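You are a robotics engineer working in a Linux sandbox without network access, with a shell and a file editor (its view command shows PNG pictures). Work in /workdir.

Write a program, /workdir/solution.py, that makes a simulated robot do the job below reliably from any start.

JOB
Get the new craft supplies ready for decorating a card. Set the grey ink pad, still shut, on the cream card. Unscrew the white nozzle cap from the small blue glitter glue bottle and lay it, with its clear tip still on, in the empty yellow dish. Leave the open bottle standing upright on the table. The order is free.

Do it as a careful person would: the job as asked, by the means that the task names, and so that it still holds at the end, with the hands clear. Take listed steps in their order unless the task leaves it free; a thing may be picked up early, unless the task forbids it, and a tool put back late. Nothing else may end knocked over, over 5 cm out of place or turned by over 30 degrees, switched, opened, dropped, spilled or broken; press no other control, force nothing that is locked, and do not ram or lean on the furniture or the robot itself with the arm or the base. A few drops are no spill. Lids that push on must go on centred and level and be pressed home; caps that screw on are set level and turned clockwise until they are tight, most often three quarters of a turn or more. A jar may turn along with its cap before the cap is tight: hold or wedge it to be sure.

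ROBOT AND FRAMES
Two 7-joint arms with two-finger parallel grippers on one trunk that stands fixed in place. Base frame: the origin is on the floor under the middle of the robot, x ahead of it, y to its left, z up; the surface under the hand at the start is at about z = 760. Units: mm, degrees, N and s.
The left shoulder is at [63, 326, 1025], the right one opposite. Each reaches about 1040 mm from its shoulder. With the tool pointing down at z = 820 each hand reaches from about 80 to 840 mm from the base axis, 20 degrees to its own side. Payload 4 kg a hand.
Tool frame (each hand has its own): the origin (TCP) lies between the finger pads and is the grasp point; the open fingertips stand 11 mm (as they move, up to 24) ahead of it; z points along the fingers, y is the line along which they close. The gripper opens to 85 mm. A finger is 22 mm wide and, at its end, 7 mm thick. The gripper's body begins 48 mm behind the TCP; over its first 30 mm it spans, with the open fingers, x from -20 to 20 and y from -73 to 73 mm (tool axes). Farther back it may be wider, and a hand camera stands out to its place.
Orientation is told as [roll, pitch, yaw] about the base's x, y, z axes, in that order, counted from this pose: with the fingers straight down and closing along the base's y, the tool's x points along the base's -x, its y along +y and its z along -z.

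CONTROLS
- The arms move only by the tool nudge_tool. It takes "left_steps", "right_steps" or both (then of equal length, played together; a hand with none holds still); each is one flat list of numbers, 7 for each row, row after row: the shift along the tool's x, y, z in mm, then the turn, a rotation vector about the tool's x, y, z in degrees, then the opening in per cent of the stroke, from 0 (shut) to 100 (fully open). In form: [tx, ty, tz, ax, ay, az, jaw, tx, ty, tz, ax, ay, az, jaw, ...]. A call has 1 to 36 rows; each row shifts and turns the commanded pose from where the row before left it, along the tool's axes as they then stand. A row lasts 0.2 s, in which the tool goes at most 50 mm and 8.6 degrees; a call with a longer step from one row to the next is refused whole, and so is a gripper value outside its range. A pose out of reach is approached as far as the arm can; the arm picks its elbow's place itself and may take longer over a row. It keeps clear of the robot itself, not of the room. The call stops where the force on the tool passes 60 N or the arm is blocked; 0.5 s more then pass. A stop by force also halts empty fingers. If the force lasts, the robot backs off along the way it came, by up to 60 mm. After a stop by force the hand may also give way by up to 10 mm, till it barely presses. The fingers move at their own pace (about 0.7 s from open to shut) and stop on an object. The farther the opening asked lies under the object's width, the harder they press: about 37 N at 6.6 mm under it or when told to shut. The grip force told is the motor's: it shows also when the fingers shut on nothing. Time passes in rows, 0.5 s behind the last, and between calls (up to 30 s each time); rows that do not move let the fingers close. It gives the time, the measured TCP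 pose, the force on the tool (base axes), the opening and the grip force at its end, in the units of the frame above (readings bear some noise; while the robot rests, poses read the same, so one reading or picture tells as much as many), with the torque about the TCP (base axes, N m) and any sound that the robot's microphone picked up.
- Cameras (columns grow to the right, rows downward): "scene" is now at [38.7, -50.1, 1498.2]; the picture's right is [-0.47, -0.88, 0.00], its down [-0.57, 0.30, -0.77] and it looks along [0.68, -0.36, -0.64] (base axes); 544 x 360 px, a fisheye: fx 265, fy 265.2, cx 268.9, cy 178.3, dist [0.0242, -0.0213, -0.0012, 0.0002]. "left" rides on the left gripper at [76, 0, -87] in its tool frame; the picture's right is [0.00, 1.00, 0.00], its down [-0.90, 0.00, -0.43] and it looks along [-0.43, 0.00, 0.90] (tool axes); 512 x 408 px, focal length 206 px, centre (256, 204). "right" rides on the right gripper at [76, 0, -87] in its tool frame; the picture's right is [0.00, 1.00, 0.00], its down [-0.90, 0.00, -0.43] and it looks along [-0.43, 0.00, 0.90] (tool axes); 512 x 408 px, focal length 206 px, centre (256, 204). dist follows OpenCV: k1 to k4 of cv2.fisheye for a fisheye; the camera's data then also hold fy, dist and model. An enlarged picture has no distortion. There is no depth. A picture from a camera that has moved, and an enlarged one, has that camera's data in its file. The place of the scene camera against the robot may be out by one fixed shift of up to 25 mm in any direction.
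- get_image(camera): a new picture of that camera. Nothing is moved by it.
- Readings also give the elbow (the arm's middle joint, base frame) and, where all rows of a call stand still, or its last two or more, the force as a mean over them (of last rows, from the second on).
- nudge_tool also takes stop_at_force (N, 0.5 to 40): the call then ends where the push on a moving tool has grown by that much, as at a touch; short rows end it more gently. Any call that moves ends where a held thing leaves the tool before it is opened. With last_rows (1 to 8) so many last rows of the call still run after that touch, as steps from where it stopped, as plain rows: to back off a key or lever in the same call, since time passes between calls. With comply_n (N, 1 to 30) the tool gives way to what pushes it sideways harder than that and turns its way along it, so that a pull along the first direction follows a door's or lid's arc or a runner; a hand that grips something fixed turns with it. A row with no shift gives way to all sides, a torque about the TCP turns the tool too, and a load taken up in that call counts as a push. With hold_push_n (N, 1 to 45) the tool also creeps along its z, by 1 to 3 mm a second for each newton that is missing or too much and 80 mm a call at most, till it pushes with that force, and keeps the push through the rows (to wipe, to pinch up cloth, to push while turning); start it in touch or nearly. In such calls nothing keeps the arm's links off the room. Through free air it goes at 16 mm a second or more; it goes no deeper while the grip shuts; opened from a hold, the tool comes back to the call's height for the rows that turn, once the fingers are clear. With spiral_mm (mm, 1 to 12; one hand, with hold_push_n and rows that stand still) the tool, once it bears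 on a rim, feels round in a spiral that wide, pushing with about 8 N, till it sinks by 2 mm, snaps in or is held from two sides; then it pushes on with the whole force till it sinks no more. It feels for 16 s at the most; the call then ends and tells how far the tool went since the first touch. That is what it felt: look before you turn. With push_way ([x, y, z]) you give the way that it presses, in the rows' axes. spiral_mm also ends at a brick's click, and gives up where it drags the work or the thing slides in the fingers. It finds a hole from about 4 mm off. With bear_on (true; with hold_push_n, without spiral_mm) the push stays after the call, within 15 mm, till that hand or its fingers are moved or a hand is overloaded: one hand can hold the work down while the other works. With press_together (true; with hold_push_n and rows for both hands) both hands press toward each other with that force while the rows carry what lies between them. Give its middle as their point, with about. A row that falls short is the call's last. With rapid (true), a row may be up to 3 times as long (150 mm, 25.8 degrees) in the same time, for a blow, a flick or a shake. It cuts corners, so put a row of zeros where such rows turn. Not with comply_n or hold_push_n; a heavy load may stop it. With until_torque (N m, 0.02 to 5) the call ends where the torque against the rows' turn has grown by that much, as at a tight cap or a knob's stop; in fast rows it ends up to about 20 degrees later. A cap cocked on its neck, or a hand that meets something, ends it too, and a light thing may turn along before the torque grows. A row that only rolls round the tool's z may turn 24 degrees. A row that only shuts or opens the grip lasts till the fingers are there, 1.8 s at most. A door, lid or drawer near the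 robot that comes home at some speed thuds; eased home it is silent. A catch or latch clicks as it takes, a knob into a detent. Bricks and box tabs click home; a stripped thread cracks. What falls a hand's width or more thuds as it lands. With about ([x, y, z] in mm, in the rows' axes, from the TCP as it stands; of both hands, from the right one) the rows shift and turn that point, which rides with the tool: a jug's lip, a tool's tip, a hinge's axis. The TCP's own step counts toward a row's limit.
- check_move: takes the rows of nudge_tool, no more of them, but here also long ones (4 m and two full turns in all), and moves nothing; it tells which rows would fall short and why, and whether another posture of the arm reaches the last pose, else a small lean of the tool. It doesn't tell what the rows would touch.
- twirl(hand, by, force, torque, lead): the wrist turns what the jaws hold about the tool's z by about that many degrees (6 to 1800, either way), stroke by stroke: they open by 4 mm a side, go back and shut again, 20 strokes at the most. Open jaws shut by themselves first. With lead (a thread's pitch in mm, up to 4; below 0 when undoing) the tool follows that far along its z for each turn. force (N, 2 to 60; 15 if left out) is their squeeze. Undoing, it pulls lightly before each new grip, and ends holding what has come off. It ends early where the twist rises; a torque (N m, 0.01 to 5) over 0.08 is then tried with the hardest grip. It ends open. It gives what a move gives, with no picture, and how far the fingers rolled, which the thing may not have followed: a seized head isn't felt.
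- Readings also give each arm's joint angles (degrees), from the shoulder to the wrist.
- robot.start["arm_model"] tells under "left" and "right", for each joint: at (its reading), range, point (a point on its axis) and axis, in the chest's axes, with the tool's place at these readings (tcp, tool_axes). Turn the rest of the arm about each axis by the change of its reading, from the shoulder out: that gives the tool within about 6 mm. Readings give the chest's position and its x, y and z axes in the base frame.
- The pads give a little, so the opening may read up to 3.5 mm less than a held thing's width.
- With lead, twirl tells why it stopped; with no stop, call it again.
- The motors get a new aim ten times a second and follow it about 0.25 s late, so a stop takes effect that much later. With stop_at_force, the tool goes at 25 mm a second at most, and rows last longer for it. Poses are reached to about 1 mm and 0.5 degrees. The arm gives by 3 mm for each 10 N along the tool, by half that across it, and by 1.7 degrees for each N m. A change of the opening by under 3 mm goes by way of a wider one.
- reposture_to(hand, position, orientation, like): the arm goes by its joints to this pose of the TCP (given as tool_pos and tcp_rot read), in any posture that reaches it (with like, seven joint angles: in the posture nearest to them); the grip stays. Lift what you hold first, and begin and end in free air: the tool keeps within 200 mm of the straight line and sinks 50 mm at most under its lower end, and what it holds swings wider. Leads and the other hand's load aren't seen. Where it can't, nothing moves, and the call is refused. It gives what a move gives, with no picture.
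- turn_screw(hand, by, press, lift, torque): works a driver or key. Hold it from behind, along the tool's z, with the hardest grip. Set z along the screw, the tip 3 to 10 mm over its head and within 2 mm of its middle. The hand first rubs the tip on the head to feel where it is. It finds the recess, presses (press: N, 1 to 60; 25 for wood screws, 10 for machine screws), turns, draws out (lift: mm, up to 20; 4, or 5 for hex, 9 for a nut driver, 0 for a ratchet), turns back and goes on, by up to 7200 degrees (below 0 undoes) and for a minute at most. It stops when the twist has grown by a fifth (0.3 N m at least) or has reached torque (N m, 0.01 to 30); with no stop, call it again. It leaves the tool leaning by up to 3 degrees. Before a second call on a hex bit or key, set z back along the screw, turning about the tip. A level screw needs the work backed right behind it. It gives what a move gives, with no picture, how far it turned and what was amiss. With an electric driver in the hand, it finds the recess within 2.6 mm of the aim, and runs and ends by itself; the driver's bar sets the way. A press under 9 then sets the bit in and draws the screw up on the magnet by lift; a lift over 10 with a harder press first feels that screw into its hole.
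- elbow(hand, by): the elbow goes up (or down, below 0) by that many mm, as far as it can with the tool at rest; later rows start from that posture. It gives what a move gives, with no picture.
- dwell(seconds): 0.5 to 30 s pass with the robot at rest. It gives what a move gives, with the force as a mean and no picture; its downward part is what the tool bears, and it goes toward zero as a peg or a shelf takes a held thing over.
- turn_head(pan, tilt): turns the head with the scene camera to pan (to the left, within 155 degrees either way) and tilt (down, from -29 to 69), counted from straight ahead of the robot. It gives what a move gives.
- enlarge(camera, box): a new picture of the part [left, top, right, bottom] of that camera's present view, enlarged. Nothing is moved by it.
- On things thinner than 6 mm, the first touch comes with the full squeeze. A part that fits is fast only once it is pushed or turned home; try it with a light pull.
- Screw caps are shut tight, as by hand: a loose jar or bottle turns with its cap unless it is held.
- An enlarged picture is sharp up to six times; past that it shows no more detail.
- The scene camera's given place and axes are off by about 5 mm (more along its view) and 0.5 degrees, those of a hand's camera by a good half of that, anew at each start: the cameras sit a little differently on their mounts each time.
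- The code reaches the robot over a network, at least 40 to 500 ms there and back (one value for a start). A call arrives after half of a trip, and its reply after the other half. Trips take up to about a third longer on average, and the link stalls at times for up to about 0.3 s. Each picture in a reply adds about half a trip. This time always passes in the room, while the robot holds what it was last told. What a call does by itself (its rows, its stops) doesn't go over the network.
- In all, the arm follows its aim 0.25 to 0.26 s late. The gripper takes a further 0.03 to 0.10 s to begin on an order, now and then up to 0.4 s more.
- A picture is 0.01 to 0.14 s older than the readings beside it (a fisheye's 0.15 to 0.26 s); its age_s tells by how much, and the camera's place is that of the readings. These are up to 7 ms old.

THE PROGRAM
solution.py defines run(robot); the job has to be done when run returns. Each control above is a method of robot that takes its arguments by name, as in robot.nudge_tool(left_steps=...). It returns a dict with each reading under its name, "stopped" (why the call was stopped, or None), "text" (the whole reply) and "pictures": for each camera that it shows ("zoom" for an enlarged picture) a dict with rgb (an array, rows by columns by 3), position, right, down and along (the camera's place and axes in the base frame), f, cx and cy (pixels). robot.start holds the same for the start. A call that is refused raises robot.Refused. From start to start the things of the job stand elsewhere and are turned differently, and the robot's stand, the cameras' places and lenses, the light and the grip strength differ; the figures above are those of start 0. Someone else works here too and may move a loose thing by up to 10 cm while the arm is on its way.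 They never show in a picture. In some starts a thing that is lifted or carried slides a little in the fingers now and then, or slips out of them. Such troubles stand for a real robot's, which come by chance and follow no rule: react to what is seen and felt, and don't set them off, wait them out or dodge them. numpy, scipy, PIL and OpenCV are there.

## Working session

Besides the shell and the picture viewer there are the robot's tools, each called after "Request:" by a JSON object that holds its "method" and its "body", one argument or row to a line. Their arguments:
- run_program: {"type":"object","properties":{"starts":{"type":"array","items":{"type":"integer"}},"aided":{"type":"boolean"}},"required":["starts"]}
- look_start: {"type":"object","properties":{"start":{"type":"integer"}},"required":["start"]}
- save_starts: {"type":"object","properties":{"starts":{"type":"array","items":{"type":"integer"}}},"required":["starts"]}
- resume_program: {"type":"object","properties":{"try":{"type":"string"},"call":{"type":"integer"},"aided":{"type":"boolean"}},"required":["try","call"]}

Start 0 reads:
time: 0.0
left_tool_pos: [478.9, 257.4, 1066.5]
left_tcp_rot: [0.0, -0.1, 0.1]
left_ft_force: [0.1, 0.1, 0.2]
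left_wrist_torque: [0.0, 0.0, 0.02]
left_width: 85.2
left_grasp_force: 0.0
left_joint angles: [140.6, -44.4, 83.6, 85.5, 44.6, 97.6, 127.9]
left_elbow: [292.6, 506.0, 1332.5]
right_tool_pos: [508.8, -190.6, 1001.7]
right_tcp_rot: [0.0, 0.0, 0.0]
right_ft_force: [0.1, 0.1, -0.2]
right_wrist_torque: [0.01, 0.02, -0.02]
right_width: 85.1
right_grasp_force: 0.0
right_joint angles: [-13.4, 32.7, -51.0, 82.9, 25.6, 76.5, 140.9]
right_elbow: [273.7, -387.7, 1381.2]
chest position: [-0.0, 0.1, 1024.9]
chest axes: [[1.0, 0.0, 0.0], [0.0, 1.0, 0.0], [0.0, 0.0, 1.0]]
head pan, tilt: [-27.8, 39.7]
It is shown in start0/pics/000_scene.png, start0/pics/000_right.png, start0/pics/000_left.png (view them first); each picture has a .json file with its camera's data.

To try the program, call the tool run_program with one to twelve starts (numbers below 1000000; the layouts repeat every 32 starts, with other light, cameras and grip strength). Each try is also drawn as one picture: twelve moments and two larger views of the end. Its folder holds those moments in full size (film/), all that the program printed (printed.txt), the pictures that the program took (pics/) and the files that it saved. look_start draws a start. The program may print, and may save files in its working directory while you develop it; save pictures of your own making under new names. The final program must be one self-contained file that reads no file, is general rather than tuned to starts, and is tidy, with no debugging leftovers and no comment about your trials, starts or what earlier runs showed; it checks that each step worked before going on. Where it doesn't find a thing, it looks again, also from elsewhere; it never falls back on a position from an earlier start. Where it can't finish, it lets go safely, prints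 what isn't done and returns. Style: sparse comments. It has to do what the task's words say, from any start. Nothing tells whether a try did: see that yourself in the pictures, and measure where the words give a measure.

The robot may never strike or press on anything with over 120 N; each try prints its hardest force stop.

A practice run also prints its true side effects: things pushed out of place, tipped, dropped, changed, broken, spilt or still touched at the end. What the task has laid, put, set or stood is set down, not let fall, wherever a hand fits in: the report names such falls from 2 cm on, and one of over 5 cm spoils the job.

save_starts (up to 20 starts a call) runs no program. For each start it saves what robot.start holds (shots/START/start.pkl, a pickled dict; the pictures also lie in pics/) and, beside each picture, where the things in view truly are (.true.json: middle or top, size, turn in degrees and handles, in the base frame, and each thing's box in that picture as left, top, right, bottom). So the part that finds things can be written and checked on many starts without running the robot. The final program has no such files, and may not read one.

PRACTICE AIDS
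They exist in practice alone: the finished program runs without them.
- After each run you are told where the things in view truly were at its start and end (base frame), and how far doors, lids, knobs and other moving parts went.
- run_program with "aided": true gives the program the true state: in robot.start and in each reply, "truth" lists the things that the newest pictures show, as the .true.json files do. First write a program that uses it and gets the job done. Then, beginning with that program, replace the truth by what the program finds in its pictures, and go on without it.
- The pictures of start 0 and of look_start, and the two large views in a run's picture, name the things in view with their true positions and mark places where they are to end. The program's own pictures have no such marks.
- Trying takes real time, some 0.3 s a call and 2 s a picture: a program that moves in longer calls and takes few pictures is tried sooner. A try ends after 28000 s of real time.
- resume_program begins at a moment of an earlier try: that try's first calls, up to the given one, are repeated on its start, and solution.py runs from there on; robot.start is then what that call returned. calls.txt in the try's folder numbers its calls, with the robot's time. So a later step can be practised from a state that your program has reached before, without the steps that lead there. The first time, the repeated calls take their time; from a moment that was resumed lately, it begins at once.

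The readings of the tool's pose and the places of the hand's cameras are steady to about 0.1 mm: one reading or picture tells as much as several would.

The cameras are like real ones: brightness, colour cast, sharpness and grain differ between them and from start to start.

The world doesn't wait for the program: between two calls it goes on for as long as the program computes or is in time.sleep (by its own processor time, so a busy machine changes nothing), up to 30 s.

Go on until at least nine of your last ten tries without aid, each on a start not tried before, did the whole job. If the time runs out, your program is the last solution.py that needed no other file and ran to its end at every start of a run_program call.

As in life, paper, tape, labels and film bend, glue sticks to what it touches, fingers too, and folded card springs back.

```bash
cd /workdir; ls -R . | head -50; cat start0/pics/*.json; nproc; free -g; python3 -V; pip list 2>/dev/null
```

```text
.:
pics
start0

./pics:

./start0:
pics

./start0/pics:
000_left.json
000_left.png
000_right.json
000_right.png
000_scene.json
000_scene.png
{"position": [402.0, 256.9, 1153.5], "right": [-0.0015, 1.0, -0.0005], "down": [0.9024, 0.0016, 0.4309], "along": [0.4309, 0.0001, -0.9024], "f": 206.5, "cx": 256.0, "cy": 204.0, "age_s": 0.082}{"position": [432.7, -191.0, 1088.3], "right": [0.0001, 1.0, 0.0002], "down": [0.903, -0.0001, 0.4297], "along": [0.4297, 0.0002, -0.903], "f": 206.5, "cx": 256.0, "cy": 204.0, "age_s": 0.079}{"position": [38.7, -50.1, 1498.2], "right": [-0.467, -0.8843, 0.0], "down": [-0.5654, 0.2986, -0.7689], "along": [0.6799, -0.3591, -0.6393], "f": 265.0, "cx": 268.9, "cy": 178.3, "fy": 265.2, "dist": [0.0242, -0.0213, -0.0012, 0.0002], "model": "fisheye", "age_s": 0.194}2
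               total        used        free      shared  buff/cache   available
Mem:               3           0           3           0           0           3
Swap:              0           0           0
Python 3.13.15
```

View /workdir/start0/pics/000_scene.png

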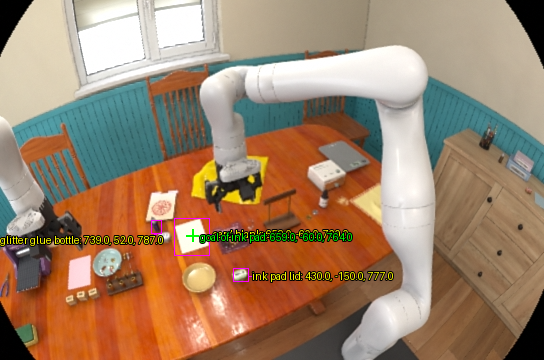

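View /workdir/start0/pics/000_right.png

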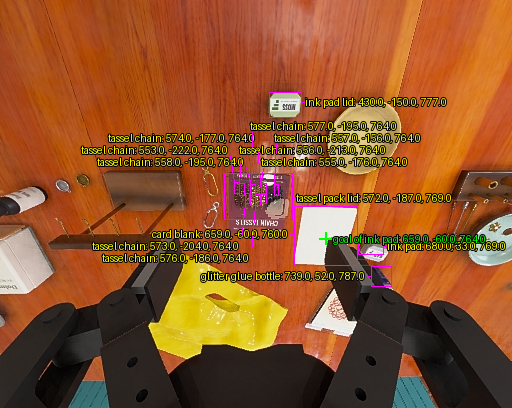

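View /workdir/start0/pics/000_left.png

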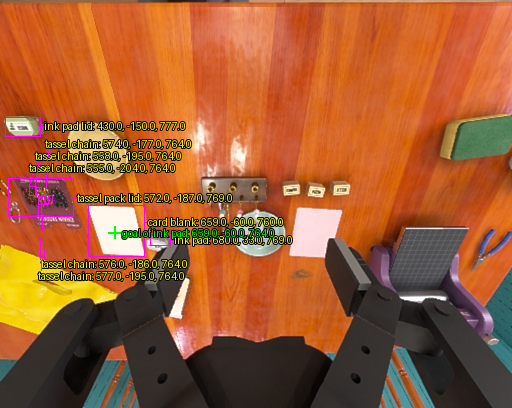

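Request:
{"method": "save_starts", "body": {
  "starts": [0,1,2,3,4,5,6,7,8,9,10,11,12,13,14,15]
}}

```text
shots/0: start.pkl, pics/000_scene.true.json, pics/000_right.true.json, pics/000_left.true.json
shots/1: start.pkl, pics/000_scene.true.json, pics/000_right.true.json, pics/000_left.true.json
shots/2: start.pkl, pics/000_scene.true.json, pics/000_right.true.json, pics/000_left.true.json
shots/3: start.pkl, pics/000_scene.true.json, pics/000_right.true.json, pics/000_left.true.json
shots/4: start.pkl, pics/000_scene.true.json, pics/000_right.true.json, pics/000_left.true.json
shots/5: start.pkl, pics/000_scene.true.json, pics/000_right.true.json, pics/000_left.true.json
shots/6: start.pkl, pics/000_scene.true.json, pics/000_right.true.json, pics/000_left.true.json
shots/7: start.pkl, pics/000_scene.true.json, pics/000_right.true.json, pics/000_left.true.json
shots/8: start.pkl, pics/000_scene.true.json, pics/000_right.true.json, pics/000_left.true.json
shots/9: start.pkl, pics/000_scene.true.json, pics/000_right.true.json, pics/000_left.true.json
shots/10: start.pkl, pics/000_scene.true.json, pics/000_right.true.json, pics/000_left.true.json
shots/11: start.pkl, pics/000_scene.true.json, pics/000_right.true.json, pics/000_left.true.json
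shots/12: start.pkl, pics/000_scene.true.json, pics/000_right.true.json, pics/000_left.true.json
shots/13: start.pkl, pics/000_scene.true.json, pics/000_right.true.json, pics/000_left.true.json
shots/14: start.pkl, pics/000_scene.true.json, pics/000_right.true.json, pics/000_left.true.json
shots/15: start.pkl, pics/000_scene.true.json, pics/000_right.true.json, pics/000_left.true.json
```

```bash
cd /workdir; ls -R shots/0; cat shots/0/pics/000_right.true.json; echo; cat shots/0/pics/000_scene.true.json; python3 -c "
import pickle
d=pickle.load(open('shots/0/start.pkl','rb'))
for k,v in d.items():
    if k!='pictures': print(k,':',v)
    else:
        for c,p in v.items(): print(c,{a:(b if a!='rgb' else b.shape) for a,b in p.items()})
"; python3 -c "import cv2,scipy,numpy,PIL;print(cv2.__version__,scipy.__version__,numpy.__version__,PIL.__version__)"; python3 -c "import matplotlib"; python3 -c "import sklearn"; python3 -c "import torch"; which gcc g++
```

```text
shots/0:
pics
start.pkl

shots/0/pics:
000_left.json
000_left.png
000_left.true.json
000_right.json
000_right.png
000_right.true.json
000_scene.json
000_scene.png
000_scene.true.json
{"time_s": 0.0, "things": [{"name": "ink pad", "centre": [680.0, 33.0, 769.0], "size": [42.0, 30.0, 18.0], "yaw": -108.0, "tilt": 0, "foot_top_z": [760.0, 777.0], "box": [358, 239, 383, 254]}, {"name": "card blank", "centre": [659.0, -60.0, 760.0], "size": [98.0, 130.0, 1.0], "yaw": -93.0, "tilt": 0, "foot_top_z": [760.0, 761.0], "box": [294, 206, 357, 265]}, {"name": "glitter glue bottle", "centre": [739.0, 52.0, 787.0], "size": [24.0, 24.0, 55.0], "yaw": -32.0, "tilt": 0, "foot_top_z": [760.0, 815.0], "box": [371, 266, 391, 286]}, {"name": "sorting dish", "top": [476.0, -32.0, 764.0], "size": [62.0, 62.0], "yaw": 132.0}, {"name":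 "ink pad lid", "centre": [430.0, -150.0, 777.0], "size": [42.0, 30.0, 12.0], "yaw": -90.0, "tilt": 0, "foot_top_z": [771.0, 783.0], "box": [269, 92, 301, 117]}, {"name": "tassel pack lid", "centre": [572.0, -187.0, 769.0], "handles": [[543.0, -238.0, 765.0]], "moves": "turns", "axis": [-1.0, 0.05, 0.0], "pivot": [575.0, -131.0, 764.0], "now": -0.0, "shut_open": [0.0, 168.0], "box": [224, 173, 292, 219]}, {"name": "tassel chain", "centre": [555.0, -204.0, 764.0], "moves": "turns", "axis": [0.0, 0.0, 1.0], "pivot": [564.0, -204.0, 764.0], "now": 0.0, "shut_open": [0.0, 75.0]}, {"name": "tassel chain", "centre": [555.0, -176.0, 764.0], "moves": "turns", "axis": [0.0, 0.0, 1.0], "pivot": [565.0, -176.0, 764.0], "now": 0.0, "shut_open": [0.0, 75.0], "box": [261, 183, 266, 194]}, {"name": "tassel chain", "centre": [558.0, -195.0, 764.0], "moves": "turns", "axis": [0.0, 0.0, 1.0], "pivot": [568.0, -195.0, 764.0], "now": 0.0, "shut_open": [0.0, 75.0], "box": [250, 184, 255, 195]}, {"name": "tassel chain", "centre": [556.0, -213.0, 764.0], "moves": "turns", "axis": [0.0, 0.0, 1.0], "pivot": [566.0, -213.0, 764.0], "now": 0.0, "shut_open": [0.0, 75.0], "box": [239, 183, 244, 195]}, {"name": "tassel chain", "centre": [553.0, -222.0, 764.0], "moves": "turns", "axis": [0.0, 0.0, 1.0], "pivot": [562.0, -222.0, 764.0], "now": 0.0, "shut_open": [0.0, 75.0], "box": [234, 182, 239, 193]}, {"name": "tassel chain", "centre": [557.0, -156.0, 764.0], "moves": "turns", "axis": [0.0, 0.0, 1.0], "pivot": [567.0, -156.0, 764.0], "now": 0.0, "shut_open": [0.0, 75.0], "box": [274, 184, 278, 195]}, {"name": "tassel chain", "centre": [573.0, -204.0, 764.0], "moves": "turns", "axis": [-0.05, -1.0, 0.0], "pivot": [582.0, -205.0, 764.0], "now": 0.0, "shut_open": [0.0, 75.0], "box": [245, 193, 249, 203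]}, {"name": "tassel chain", "centre": [574.0, -177.0, 764.0], "moves": "turns", "axis": [-0.05, -1.0, 0.0], "pivot": [583.0, -177.0, 764.0], "now": 0.0, "shut_open": [0.0, 75.0], "box": [261, 193, 266, 203]}, {"name": "tassel chain", "centre": [576.0, -186.0, 764.0], "moves": "turns", "axis": [-0.05, -1.0, 0.0], "pivot": [585.0, -187.0, 764.0], "now": 0.0, "shut_open": [0.0, 75.0], "box": [255, 194, 260, 205]}, {"name": "tassel chain", "centre": [577.0, -195.0, 764.0], "moves": "turns", "axis": [-0.05, -1.0, 0.0], "pivot": [586.0, -196.0, 764.0], "now": 0.0, "shut_open": [0.0, 75.0], "box": [250, 195, 255, 205]}]}
{"time_s": 0.0, "things": [{"name": "ink pad", "centre": [680.0, 33.0, 769.0], "size": [42.0, 30.0, 18.0], "yaw": -108.0, "tilt": 0, "foot_top_z": [760.0, 777.0]}, {"name": "card blank", "centre": [659.0, -60.0, 760.0], "size": [98.0, 130.0, 1.0], "yaw": -93.0, "tilt": 0, "foot_top_z": [760.0, 761.0], "box": [174, 218, 209, 255]}, {"name": "glitter glue bottle", "centre": [739.0, 52.0, 787.0], "size": [24.0, 24.0, 55.0], "yaw": -32.0, "tilt": 0, "foot_top_z": [760.0, 815.0], "box": [151, 220, 161, 233]}, {"name": "sorting dish", "top": [476.0, -32.0, 764.0], "size": [62.0, 62.0], "yaw": 132.0}, {"name": "ink pad lid", "centre": [430.0, -150.0, 777.0], "size": [42.0, 30.0, 12.0], "yaw": -90.0, "tilt": 0, "foot_top_z": [771.0, 783.0], "box": [233, 268, 248, 281]}, {"name": "tassel pack lid", "centre": [572.0, -187.0, 769.0], "handles": [[543.0, -238.0, 765.0]], "moves": "turns", "axis": [-1.0, 0.05, 0.0], "pivot": [575.0, -131.0, 764.0], "now": -0.0, "shut_open": [0.0, 168.0]}, {"name": "tassel chain", "centre": [555.0, -204.0, 764.0], "moves": "turns", "axis": [0.0, 0.0, 1.0], "pivot": [564.0, -204.0, 764.0], "now": 0.0, "shut_open": [0.0, 75.0]}, {"name": "tassel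 chain", "centre": [555.0, -176.0, 764.0], "moves": "turns", "axis": [0.0, 0.0, 1.0], "pivot": [565.0, -176.0, 764.0], "now": 0.0, "shut_open": [0.0, 75.0]}, {"name": "tassel chain", "centre": [558.0, -195.0, 764.0], "moves": "turns", "axis": [0.0, 0.0, 1.0], "pivot": [568.0, -195.0, 764.0], "now": 0.0, "shut_open": [0.0, 75.0]}, {"name": "tassel chain", "centre": [556.0, -213.0, 764.0], "moves": "turns", "axis": [0.0, 0.0, 1.0], "pivot": [566.0, -213.0, 764.0], "now": 0.0, "shut_open": [0.0, 75.0]}, {"name": "tassel chain", "centre": [553.0, -222.0, 764.0], "moves": "turns", "axis": [0.0, 0.0, 1.0], "pivot": [562.0, -222.0, 764.0], "now": 0.0, "shut_open": [0.0, 75.0]}, {"name": "tassel chain", "centre": [557.0, -156.0, 764.0], "moves": "turns", "axis": [0.0, 0.0, 1.0], "pivot": [567.0, -156.0, 764.0], "now": 0.0, "shut_open": [0.0, 75.0]}, {"name": "tassel chain", "centre": [573.0, -204.0, 764.0], "moves": "turns", "axis": [-0.05, -1.0, 0.0], "pivot": [582.0, -205.0, 764.0], "now": 0.0, "shut_open": [0.0, 75.0]}, {"name": "tassel chain", "centre": [574.0, -177.0, 764.0], "moves": "turns", "axis": [-0.05, -1.0, 0.0], "pivot": [583.0, -177.0, 764.0], "now": 0.0, "shut_open": [0.0, 75.0]}, {"name": "tassel chain", "centre": [576.0, -186.0, 764.0], "moves": "turns", "axis": [-0.05, -1.0, 0.0], "pivot": [585.0, -187.0, 764.0], "now": 0.0, "shut_open": [0.0, 75.0]}, {"name": "tassel chain", "centre": [577.0, -195.0, 764.0], "moves": "turns", "axis": [-0.05, -1.0, 0.0], "pivot": [586.0, -196.0, 764.0], "now": 0.0, "shut_open": [0.0, 75.0]}]}stopped : None
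text : time: 0.0
left_tool_pos: [478.9, 257.4, 1066.5]
left_tcp_rot: [0.0, -0.1, 0.1]
left_ft_force: [0.1, 0.1, 0.2]
left_wrist_torque: [0.0, 0.0, 0.02]
left_width: 85.2
left_grasp_force: 0.0
left_joint angles: [140.6, -44.4, 83.6, 85.5, 44.6, 97.6, 127.9]
left_elbow: [292.6, 506.0, 1332.5]
right_tool_pos: [508.8, -190.6, 1001.7]
right_tcp_rot: [0.0, 0.0, 0.0]
right_ft_force: [0.1, 0.1, -0.2]
right_wrist_torque: [0.01, 0.02, -0.02]
right_width: 85.1
right_grasp_force: 0.0
right_joint angles: [-13.4, 32.7, -51.0, 82.9, 25.6, 76.5, 140.9]
right_elbow: [273.7, -387.7, 1381.2]
chest position: [-0.0, 0.1, 1024.9]
chest axes: [[1.0, 0.0, 0.0], [0.0, 1.0, 0.0], [0.0, 0.0, 1.0]]
head pan, tilt: [-27.8, 39.7]
time : 0.0
left_tool_pos : [478.9, 257.4, 1066.5]
left_tcp_rot : [0.0, -0.1, 0.1]
left_ft_force : [0.1, 0.1, 0.2]
left_wrist_torque : [0.0, 0.0, 0.02]
left_width : 85.2
left_grasp_force : 0.0
left_joint angles : [140.6, -44.4, 83.6, 85.5, 44.6, 97.6, 127.9]
left_elbow : [292.6, 506.0, 1332.5]
right_tool_pos : [508.8, -190.6, 1001.7]
right_tcp_rot : [0.0, 0.0, 0.0]
right_ft_force : [0.1, 0.1, -0.2]
right_wrist_torque : [0.01, 0.02, -0.02]
right_width : 85.1
right_grasp_force : 0.0
right_joint angles : [-13.4, 32.7, -51.0, 82.9, 25.6, 76.5, 140.9]
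right_elbow : [273.7, -387.7, 1381.2]
chest position : [-0.0, 0.1, 1024.9]
chest axes : [[1.0, 0.0, 0.0], [0.0, 1.0, 0.0], [0.0, 0.0, 1.0]]
head pan, tilt : [-27.8, 39.7]
scene {'position': array([  38.7,  -50.1, 1498.2]), 'right': array([-0.467 , -0.8843,  0.    ]), 'down': array([-0.5654,  0.2986, -0.7689]), 'along': array([ 0.6799, -0.3591, -0.6393]), 'f': 265.0, 'cx': 268.9, 'cy': 178.3, 'fy': 265.2, 'dist': array([ 0.0242, -0.0213, -0.0012,  0.0002]), 'model': 'fisheye', 'age_s': 0.194, 'rgb': (360, 544, 3)}
right {'position': array([ 432.7, -191. , 1088.3]), 'right': array([1.e-04, 1.e+00, 2.e-04]), 'down': array([ 9.030e-01, -1.000e-04,  4.297e-01]), 'along': array([ 4.297e-01,  2.000e-04, -9.030e-01]), 'f': 206.5, 'cx': 256.0, 'cy': 204.0, 'age_s': 0.079, 'rgb': (408, 512, 3)}
left {'position': array([ 402. ,  256.9, 1153.5]), 'right': array([-1.5e-03,  1.0e+00, -5.0e-04]), 'down': array([0.9024, 0.0016, 0.4309]), 'along': array([ 4.309e-01,  1.000e-04, -9.024e-01]), 'f': 206.5, 'cx': 256.0, 'cy': 204.0, 'age_s': 0.082, 'rgb': (408, 512, 3)}
arm_model : {'left': {'at': [140.57, -44.43, 83.59, 85.51, 44.62, 97.61, 127.93], 'range': [[-175.0, 175.0], [-126.0, 126.0], [-175.0, 175.0], [2.0, 145.0], [-175.0, 175.0], [-117.0, 117.0], [-175.0, 175.0]], 'point': [[60.0, 330.0, -128.4], [63.4, 325.8, 0.0], [181.2, 414.4, 150.2], [291.0, 505.7, 304.9], [414.2, 340.6, 337.2], [478.7, 257.7, 351.4], [478.8, 257.5, 184.0]], 'axis': [[0.0, 0.0, -1.0], [0.6351, -0.7724, 0.0], [0.5407, 0.4446, 0.7142], [0.6191, 0.3645, -0.6956], [0.6102, -0.7809, 0.1338], [0.7879, 0.6158, 0.0006], [0.0014, -0.0007, -1.0]], 'slides': [False, False, False, False, False, False, False], 'tcp': [479.0, 257.4, 41.9], 'tool_axes': [[-1.0, -0.0013, -0.0014], [-0.0013, 1.0, -0.0007], [0.0014, -0.0007, -1.0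]]}, 'right': {'at': [-13.38, 32.65, -51.05, 82.92, 25.56, 76.53, 140.86], 'range': [[-175.0, 175.0], [-126.0, 126.0], [-175.0, 175.0], [2.0, 145.0], [-175.0, 175.0], [-117.0, 117.0], [-175.0, 175.0]], 'point': [[60.0, -330.0, -128.4], [58.8, -335.2, 0.0], [167.7, -367.7, 177.1], [275.0, -389.1, 356.9], [429.1, -256.3, 311.1], [508.9, -191.1, 286.4], [508.8, -191.0, 119.0]], 'axis': [[0.0, 0.0, 1.0], [0.2314, 0.9729, 0.0], [-0.5249, 0.1248, -0.842], [-0.4916, 0.7631, 0.4196], [-0.7543, -0.6139, 0.2328], [-0.6312, 0.7756, 0.0], [-0.0001, 0.0, 1.0]], 'slides': [False, False, False, False, False, False, False], 'tcp': [508.8, -191.0, -23.1], 'tool_axes': [[-1.0, 0.0, -0.0001], [0.0, 1.0, 0.0], [0.0001, 0.0, -1.0]]}}
4.12.0 1.16.1 2.3.5 12.3.0Traceback (most recent call last):
  File "<string>", line 1, in <module>
    import matplotlib
ModuleNotFoundError: No module named 'matplotlib'
Traceback (most recent call last):
  File "<string>", line 1, in <module>
    import sklearn
ModuleNotFoundError: No module named 'sklearn'
Traceback (most recent call last):
  File "<string>", line 1, in <module>
    import torch
ModuleNotFoundError: No module named 'torch'
which: no gcc in (/usr/local/sbin:/usr/local/bin:/usr/sbin:/usr/bin:/sbin:/bin)
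which: no g++ in (/usr/local/sbin:/usr/local/bin:/usr/sbin:/usr/bin:/sbin:/bin)
```

```bash
cd /workdir; mkdir -p tmp; cat > tmp/mont.py <<'E'
import pickle,json,cv2,numpy as np,sys
for g in range(4):
    rows=[]
    for s in range(g*4,g*4+4):
        d=pickle.load(open(f'shots/{s}/start.pkl','rb'))
        ims=[]
        for c in ['scene','left','right']:
            im=d['pictures'][c]['rgb'][:,:,::-1].copy()
            im=cv2.copyMakeBorder(im,0,408-im.shape[0],0,0,cv2.BORDER_CONSTANT)
            cv2.putText(im,f'{s} {c}',(5,20),0,0.6,(0,255,0),2)
            ims.append(im)
        rows.append(np.hstack(ims))
    cv2.imwrite(f'tmp/m{g}.png',np.vstack(rows))
for s in range(16):
    d=pickle.load(open(f'shots/{s}/start.pkl','rb'))
    T={}
    for c in ['scene','left','right']:
        for t in json.load(open(f'shots/{s}/pics/000_{c}.true.json'))['things']:
            if 'chain' not in t['name']: T[t['name']]=t
    print(s,d['left_tool_pos'],d['right_tool_pos'],d['head pan, tilt'],d['chest position'])
    for k,t in T.items(): print('   ',k,t.get('centre',t.get('top')),t.get('size'),t.get('yaw'),t.get('foot_top_z'))
E
python3 tmp/mont.py
```

```text
0 [478.9, 257.4, 1066.5] [508.8, -190.6, 1001.7] [-27.8, 39.7] [-0.0, 0.1, 1024.9]
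    ink pad [680.0, 33.0, 769.0] [42.0, 30.0, 18.0] -108.0 [760.0, 777.0]
    card blank [659.0, -60.0, 760.0] [98.0, 130.0, 1.0] -93.0 [760.0, 761.0]
    glitter glue bottle [739.0, 52.0, 787.0] [24.0, 24.0, 55.0] -32.0 [760.0, 815.0]
    sorting dish [476.0, -32.0, 764.0] [62.0, 62.0] 132.0 None
    ink pad lid [430.0, -150.0, 777.0] [42.0, 30.0, 12.0] -90.0 [771.0, 783.0]
    tassel pack lid [572.0, -187.0, 769.0] None None None
1 [471.0, 272.0, 1035.4] [453.2, -77.3, 1090.9] [3.9, 36.2] [-0.0, -0.1, 1024.7]
    ink pad [430.0, -100.0, 769.0] [42.0, 30.0, 18.0] -90.0 [760.0, 777.0]
    card blank [521.0, -6.0, 760.0] [98.0, 130.0, 1.0] -99.0 [760.0, 761.0]
    glitter glue bottle [739.0, 102.0, 787.0] [24.0, 24.0, 55.0] -32.0 [760.0, 815.0]
    sorting dish [342.0, 248.0, 770.0] [104.0, 101.0, 20.0] 122.0 [760.0, 780.0]
    beaded stick pin [568.0, 307.0, 812.0] [9.0, 9.0, 77.0] -90.0 [774.0, 851.0]
    stick pin stand [552.0, 262.0, 780.0] [130.0, 52.0, 40.0] -90.0 [760.0, 800.0]
    rubber stamp [549.0, 423.0, 774.0] [30.0, 20.0, 29.0] -98.0 [760.0, 789.0]
    ink pad lid [430.0, -100.0, 777.0] [42.0, 30.0, 12.0] -90.0 [771.0, 783.0]
    flower charm [637.0, 302.0, 766.0] [20.0, 24.0, 4.0] -61.0 [764.0, 768.0]
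    leaf charm [644.0, 332.0, 765.0] [15.0, 29.0, 3.0] -151.0 [764.0, 767.0]
    charm dish [655.0, 312.0, 770.0] [116.0, 113.0, 20.0] -90.0 [760.0, 780.0]
2 [482.4, 249.7, 993.9] [504.8, -201.2, 1018.2] [-22.8, 66.8] [0.0, -0.2, 1024.8]
    ink pad [630.0, 33.0, 769.0] [42.0, 30.0, 18.0] -108.0 [760.0, 777.0]
    card blank [430.0, -47.0, 760.0] [98.0, 130.0, 1.0] 177.0 [760.0, 761.0]
    glitter glue bottle [689.0, 52.0, 787.0] [24.0, 24.0, 55.0] -32.0 [760.0, 815.0]
    sorting dish [322.0, -27.0, 764.0] [62.0, 62.0] 2.0 None
    beaded stick pin [518.0, 197.0, 812.0] [9.0, 9.0, 77.0] -90.0 [774.0, 851.0]
    stick pin stand [502.0, 212.0, 780.0] [130.0, 52.0, 40.0] -90.0 [760.0, 800.0]
    rubber stamp [499.0, 373.0, 774.0] [30.0, 20.0, 29.0] -98.0 [760.0, 789.0]
    pin clutch [539.0, 180.0, 763.0] [6.0, 6.0, 14.0] -87.0 [760.0, 766.0]
    flower charm [587.0, 252.0, 766.0] [20.0, 24.0, 4.0] -61.0 [764.0, 768.0]
    tassel pack lid [522.0, -187.0, 769.0] None None None
3 [466.3, 279.2, 1091.9] [442.8, -123.9, 1080.0] [-6.9, 65.0] [0.0, -0.0, 1024.9]
    ink pad [380.0, -150.0, 769.0] [42.0, 30.0, 18.0] -90.0 [760.0, 777.0]
    card blank [441.0, -9.0, 760.0] [98.0, 130.0, 1.0] 11.0 [760.0, 761.0]
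    glitter glue bottle [689.0, 52.0, 787.0] [24.0, 24.0, 55.0] -32.0 [760.0, 815.0]
    sorting dish [357.0, 301.0, 764.0] [62.0, 62.0] 21.0 None
    beaded stick pin [518.0, 197.0, 812.0] [9.0, 9.0, 77.0] -90.0 [774.0, 851.0]
    ink pad lid [380.0, -150.0, 777.0] [42.0, 30.0, 12.0] -90.0 [771.0, 783.0]
    rubber stamp [495.0, 325.0, 774.0] [30.0, 20.0, 29.0] -84.0 [760.0, 789.0]
    tassel pack lid [522.0, -187.0, 769.0] None None None
4 [471.9, 269.9, 1011.0] [525.9, -135.2, 1000.9] [-16.4, 49.3] [0.0, 0.2, 1024.9]
    ink pad [680.0, -17.0, 769.0] [42.0, 30.0, 18.0] -108.0 [760.0, 777.0]
    card blank [426.0, -17.0, 760.0] [98.0, 130.0, 1.0] 35.0 [760.0, 761.0]
    glitter glue bottle [739.0, 2.0, 787.0] [24.0, 24.0, 55.0] -32.0 [760.0, 815.0]
    sorting dish [399.0, 190.0, 764.0] [62.0, 62.0] -94.0 None
    beaded stick pin [568.0, 147.0, 812.0] [9.0, 9.0, 77.0] -90.0 [774.0, 851.0]
    rubber stamp [549.0, 323.0, 774.0] [30.0, 20.0, 29.0] -98.0 [760.0, 789.0]
    ink pad lid [430.0, -200.0, 777.0] [42.0, 30.0, 12.0] -90.0 [771.0, 783.0]
5 [496.3, 221.1, 1055.6] [502.9, -206.7, 1003.4] [-32.5, 38.9] [-0.0, 0.1, 1024.8]
    ink pad [680.0, 33.0, 769.0] [42.0, 30.0, 18.0] -108.0 [760.0, 777.0]
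    card blank [572.0, -62.0, 760.0] [98.0, 130.0, 1.0] -82.0 [760.0, 761.0]
    glitter glue bottle [739.0, 52.0, 787.0] [24.0, 24.0, 55.0] -32.0 [760.0, 815.0]
    sorting dish [391.0, -46.0, 764.0] [62.0, 62.0] 114.0 None
    beaded stick pin [568.0, 257.0, 812.0] [9.0, 9.0, 77.0] -90.0 [774.0, 851.0]
    ink pad lid [430.0, -150.0, 777.0] [42.0, 30.0, 12.0] -90.0 [771.0, 783.0]
    tassel pack lid [572.0, -187.0, 769.0] None None None
6 [443.5, 121.2, 1072.1] [485.2, -245.3, 996.9] [23.9, 41.8] [-0.1, -0.0, 1024.8]
    ink pad [430.0, -200.0, 769.0] [42.0, 30.0, 18.0] -90.0 [760.0, 777.0]
    card blank [550.0, -102.0, 760.0] [98.0, 130.0, 1.0] -110.0 [760.0, 761.0]
    glitter glue bottle [739.0, 2.0, 787.0] [24.0, 24.0, 55.0] -32.0 [760.0, 815.0]
    sorting dish [412.0, -2.0, 764.0] [62.0, 62.0] -174.0 None
    ink pad lid [430.0, -200.0, 777.0] [42.0, 30.0, 12.0] -90.0 [771.0, 783.0]
    tassel pack lid [572.0, -237.0, 769.0] None None None
    bag clasp [549.0, -315.0, 761.0] [20.0, 45.0, 3.0] -78.0 [760.0, 763.0]
    tassel pack [590.0, -236.0, 762.0] [108.0, 118.0, 4.0] -93.0 [760.0, 764.0]
    beaded stick pin [568.0, 177.0, 812.0] [9.0, 9.0, 77.0] -90.0 [774.0, 851.0]
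7 [435.5, 148.1, 1079.7] [505.4, -200.3, 1039.8] [15.6, 67.2] [0.0, 0.0, 1024.9]
    ink pad [630.0, -17.0, 769.0] [42.0, 30.0, 18.0] -108.0 [760.0, 777.0]
    card blank [360.0, -112.0, 760.0] [98.0, 130.0, 1.0] 53.0 [760.0, 761.0]
    glitter glue bottle [689.0, 2.0, 787.0] [24.0, 24.0, 55.0] -32.0 [760.0, 815.0]
    sorting dish [314.0, -55.0, 765.0] [62.0, 62.0] 99.0 None
    beaded stick pin [518.0, 207.0, 812.0] [9.0, 9.0, 77.0] -90.0 [774.0, 851.0]
    tassel pack lid [522.0, -237.0, 769.0] None None None
8 [471.1, 270.8, 1018.1] [423.0, -180.4, 1088.6] [34.0, 68.8] [-0.2, 0.0, 1024.8]
    card blank [482.0, -9.0, 760.0] [98.0, 130.0, 1.0] -126.0 [760.0, 761.0]
    glitter glue bottle [789.0, 52.0, 787.0] [24.0, 24.0, 55.0] -32.0 [760.0, 815.0]
    sorting dish [464.0, 97.0, 771.0] [104.0, 101.0, 20.0] 47.0 [760.0, 781.0]
    beaded stick pin [618.0, 197.0, 812.0] [9.0, 9.0, 77.0] -90.0 [774.0, 851.0]
    rubber stamp [595.0, 421.0, 774.0] [30.0, 20.0, 29.0] -87.0 [760.0, 789.0]
    stick pin stand [602.0, 212.0, 780.0] [130.0, 52.0, 40.0] -90.0 [760.0, 800.0]
    ink pad lid [480.0, -150.0, 777.0] [42.0, 30.0, 12.0] -90.0 [771.0, 783.0]
    ink pad [480.0, -150.0, 769.0] [42.0, 30.0, 18.0] -90.0 [760.0, 777.0]
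    flower charm [687.0, 252.0, 766.0] [20.0, 24.0, 4.0] -61.0 [764.0, 768.0]
    leaf charm [694.0, 282.0, 765.0] [15.0, 29.0, 3.0] -151.0 [764.0, 767.0]
    charm dish [705.0, 262.0, 770.0] [116.0, 113.0, 20.0] -90.0 [760.0, 780.0]
9 [406.2, 215.5, 1088.1] [436.3, -145.3, 1093.8] [39.7, 42.4] [-0.0, -0.3, 1024.8]
    ink pad [430.0, -150.0, 769.0] [42.0, 30.0, 18.0] -90.0 [760.0, 777.0]
    card blank [523.0, 31.0, 760.0] [98.0, 130.0, 1.0] 82.0 [760.0, 761.0]
    glitter glue bottle [739.0, 52.0, 787.0] [24.0, 24.0, 55.0] -32.0 [760.0, 815.0]
    sorting dish [350.0, 70.0, 770.0] [104.0, 101.0, 20.0] -16.0 [760.0, 780.0]
    beaded stick pin [568.0, 257.0, 812.0] [9.0, 9.0, 77.0] -90.0 [774.0, 851.0]
    ink pad lid [430.0, -150.0, 777.0] [42.0, 30.0, 12.0] -90.0 [771.0, 783.0]
    stick pin stand [552.0, 212.0, 780.0] [130.0, 52.0, 40.0] -90.0 [760.0, 800.0]
    tassel pack lid [572.0, -187.0, 769.0] None None None
    rubber stamp [549.0, 373.0, 774.0] [30.0, 20.0, 29.0] -98.0 [760.0, 789.0]
    bag clasp [549.0, -265.0, 761.0] [20.0, 45.0, 3.0] -78.0 [760.0, 763.0]
    tassel pack [590.0, -186.0, 762.0] [108.0, 118.0, 4.0] -93.0 [760.0, 764.0]
10 [484.5, 246.0, 1007.1] [525.3, -139.2, 1001.4] [23.5, 66.8] [-0.1, -0.0, 1024.7]
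    ink pad [630.0, 33.0, 769.0] [42.0, 30.0, 18.0] -108.0 [760.0, 777.0]
    card blank [508.0, 12.0, 760.0] [98.0, 130.0, 1.0] -92.0 [760.0, 761.0]
    glitter glue bottle [689.0, 52.0, 787.0] [24.0, 24.0, 55.0] -32.0 [760.0, 815.0]
    sorting dish [299.0, 181.0, 764.0] [62.0, 62.0] 23.0 None
    beaded stick pin [518.0, 197.0, 812.0] [9.0, 9.0, 77.0] -90.0 [774.0, 851.0]
    tassel pack lid [522.0, -187.0, 769.0] None None None
11 [475.3, 263.6, 1020.5] [437.7, -140.2, 1083.9] [20.0, 65.5] [-0.2, 0.1, 1024.8]
    ink pad [630.0, 83.0, 769.0] [42.0, 30.0, 18.0] -108.0 [760.0, 777.0]
    card blank [374.0, 98.0, 760.0] [98.0, 130.0, 1.0] -125.0 [760.0, 761.0]
    glitter glue bottle [689.0, 102.0, 787.0] [24.0, 24.0, 55.0] -32.0 [760.0, 815.0]
    sorting dish [269.0, 101.0, 764.0] [62.0, 62.0] 23.0 None
    beaded stick pin [518.0, 307.0, 812.0] [9.0, 9.0, 77.0] -90.0 [774.0, 851.0]
    stick pin stand [502.0, 262.0, 780.0] [130.0, 52.0, 40.0] -90.0 [760.0, 800.0]
    rubber stamp [495.0, 375.0, 774.0] [30.0, 20.0, 29.0] -84.0 [760.0, 789.0]
    flower charm [587.0, 302.0, 766.0] [20.0, 24.0, 4.0] -61.0 [764.0, 768.0]
    leaf charm [594.0, 332.0, 765.0] [15.0, 29.0, 3.0] -151.0 [764.0, 767.0]
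    charm dish [605.0, 312.0, 770.0] [116.0, 113.0, 20.0] -90.0 [760.0, 780.0]
    stick pin blank [581.0, 215.0, 763.0] [8.0, 7.0, 89.0] -81.0 [759.0, 768.0]
    heart charm [615.0, 294.0, 765.0] [20.0, 24.0, 3.0] 29.0 [764.0, 767.0]
12 [514.7, 358.3, 1031.4] [442.7, -123.6, 1074.8] [3.5, 68.5] [0.1, -0.2, 1024.6]
    ink pad [630.0, 83.0, 769.0] [42.0, 30.0, 18.0] -108.0 [760.0, 777.0]
    card blank [482.0, 24.0, 760.0] [98.0, 130.0, 1.0] 162.0 [760.0, 761.0]
    glitter glue bottle [689.0, 102.0, 787.0] [24.0, 24.0, 55.0] -32.0 [760.0, 815.0]
    sorting dish [306.0, 78.0, 764.0] [62.0, 62.0] 172.0 None
    beaded stick pin [518.0, 247.0, 812.0] [9.0, 9.0, 77.0] -90.0 [774.0, 851.0]
    rubber stamp [495.0, 471.0, 774.0] [30.0, 20.0, 29.0] -87.0 [760.0, 789.0]
    leaf charm [594.0, 332.0, 765.0] [15.0, 29.0, 3.0] -151.0 [764.0, 767.0]
    stick pin stand [502.0, 262.0, 780.0] [130.0, 52.0, 40.0] -90.0 [760.0, 800.0]
    flower charm [587.0, 302.0, 766.0] [20.0, 24.0, 4.0] -61.0 [764.0, 768.0]
    charm dish [605.0, 312.0, 770.0] [116.0, 113.0, 20.0] -90.0 [760.0, 780.0]
    star charm [623.0, 322.0, 765.0] [21.0, 24.0, 3.0] 119.0 [764.0, 767.0]
    heart charm [615.0, 294.0, 765.0] [20.0, 24.0, 3.0] 29.0 [764.0, 767.0]
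13 [549.2, 369.5, 1001.2] [512.9, -179.7, 1029.7] [40.2, 65.4] [-0.1, -0.0, 1024.8]
    ink pad [730.0, 83.0, 769.0] [42.0, 30.0, 18.0] -108.0 [760.0, 777.0]
    card blank [569.0, 36.0, 760.0] [98.0, 130.0, 1.0] -27.0 [760.0, 761.0]
    glitter glue bottle [789.0, 102.0, 787.0] [24.0, 24.0, 55.0] -32.0 [760.0, 815.0]
    sorting dish [426.0, 58.0, 764.0] [62.0, 62.0] 18.0 None
    beaded stick pin [618.0, 247.0, 812.0] [9.0, 9.0, 77.0] -90.0 [774.0, 851.0]
    rubber stamp [595.0, 471.0, 774.0] [30.0, 20.0, 29.0] -87.0 [760.0, 789.0]
    stick pin stand [602.0, 262.0, 780.0] [130.0, 52.0, 40.0] -90.0 [760.0, 800.0]
    ink pad lid [480.0, -100.0, 777.0] [42.0, 30.0, 12.0] -90.0 [771.0, 783.0]
    leaf charm [694.0, 332.0, 765.0] [15.0, 29.0, 3.0] -151.0 [764.0, 767.0]
    flower charm [687.0, 302.0, 766.0] [20.0, 24.0, 4.0] -61.0 [764.0, 768.0]
    bag clasp [599.0, -215.0, 761.0] [20.0, 45.0, 3.0] -78.0 [760.0, 763.0]
    tassel pack lid [622.0, -137.0, 769.0] None None None
14 [507.0, 195.3, 1018.6] [519.8, -158.4, 1025.5] [30.5, 41.3] [0.1, -0.1, 1024.7]
    ink pad [630.0, -17.0, 769.0] [42.0, 30.0, 18.0] -108.0 [760.0, 777.0]
    card blank [509.0, -94.0, 760.0] [98.0, 130.0, 1.0] 12.0 [760.0, 761.0]
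    glitter glue bottle [689.0, 2.0, 787.0] [24.0, 24.0, 55.0] -32.0 [760.0, 815.0]
    sorting dish [334.0, 179.0, 764.0] [62.0, 62.0] 161.0 None
    beaded stick pin [518.0, 147.0, 812.0] [9.0, 9.0, 77.0] -90.0 [774.0, 851.0]
    stick pin stand [502.0, 162.0, 780.0] [130.0, 52.0, 40.0] -90.0 [760.0, 800.0]
    rubber stamp [495.0, 275.0, 774.0] [30.0, 20.0, 29.0] -84.0 [760.0, 789.0]
    pin clutch [539.0, 129.0, 763.0] [6.0, 6.0, 14.0] -87.0 [760.0, 766.0]
    flower charm [587.0, 202.0, 766.0] [20.0, 24.0, 4.0] -61.0 [764.0, 768.0]
15 [498.8, 379.7, 1011.7] [442.6, -125.7, 1053.4] [0.1, 39.4] [-0.1, -0.0, 1024.8]
    ink pad [630.0, 83.0, 769.0] [42.0, 30.0, 18.0] -108.0 [760.0, 777.0]
    card blank [500.0, -1.0, 760.0] [98.0, 130.0, 1.0] -171.0 [760.0, 761.0]
    glitter glue bottle [689.0, 102.0, 787.0] [24.0, 24.0, 55.0] -32.0 [760.0, 815.0]
    sorting dish [402.0, 201.0, 764.0] [62.0, 62.0] 173.0 None
    beaded stick pin [518.0, 247.0, 812.0] [9.0, 9.0, 77.0] -90.0 [774.0, 851.0]
    rubber stamp [495.0, 471.0, 774.0] [30.0, 20.0, 29.0] -87.0 [760.0, 789.0]
    leaf charm [594.0, 332.0, 765.0] [15.0, 29.0, 3.0] -151.0 [764.0, 767.0]
    stick pin stand [502.0, 262.0, 780.0] [130.0, 52.0, 40.0] -90.0 [760.0, 800.0]
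    flower charm [587.0, 302.0, 766.0] [20.0, 24.0, 4.0] -61.0 [764.0, 768.0]
    charm dish [605.0, 312.0, 770.0] [116.0, 113.0, 20.0] -90.0 [760.0, 780.0]
    ink pad lid [380.0, -100.0, 777.0] [42.0, 30.0, 12.0] -90.0 [771.0, 783.0]
    star charm [623.0, 322.0, 765.0] [21.0, 24.0, 3.0] 119.0 [764.0, 767.0]
```

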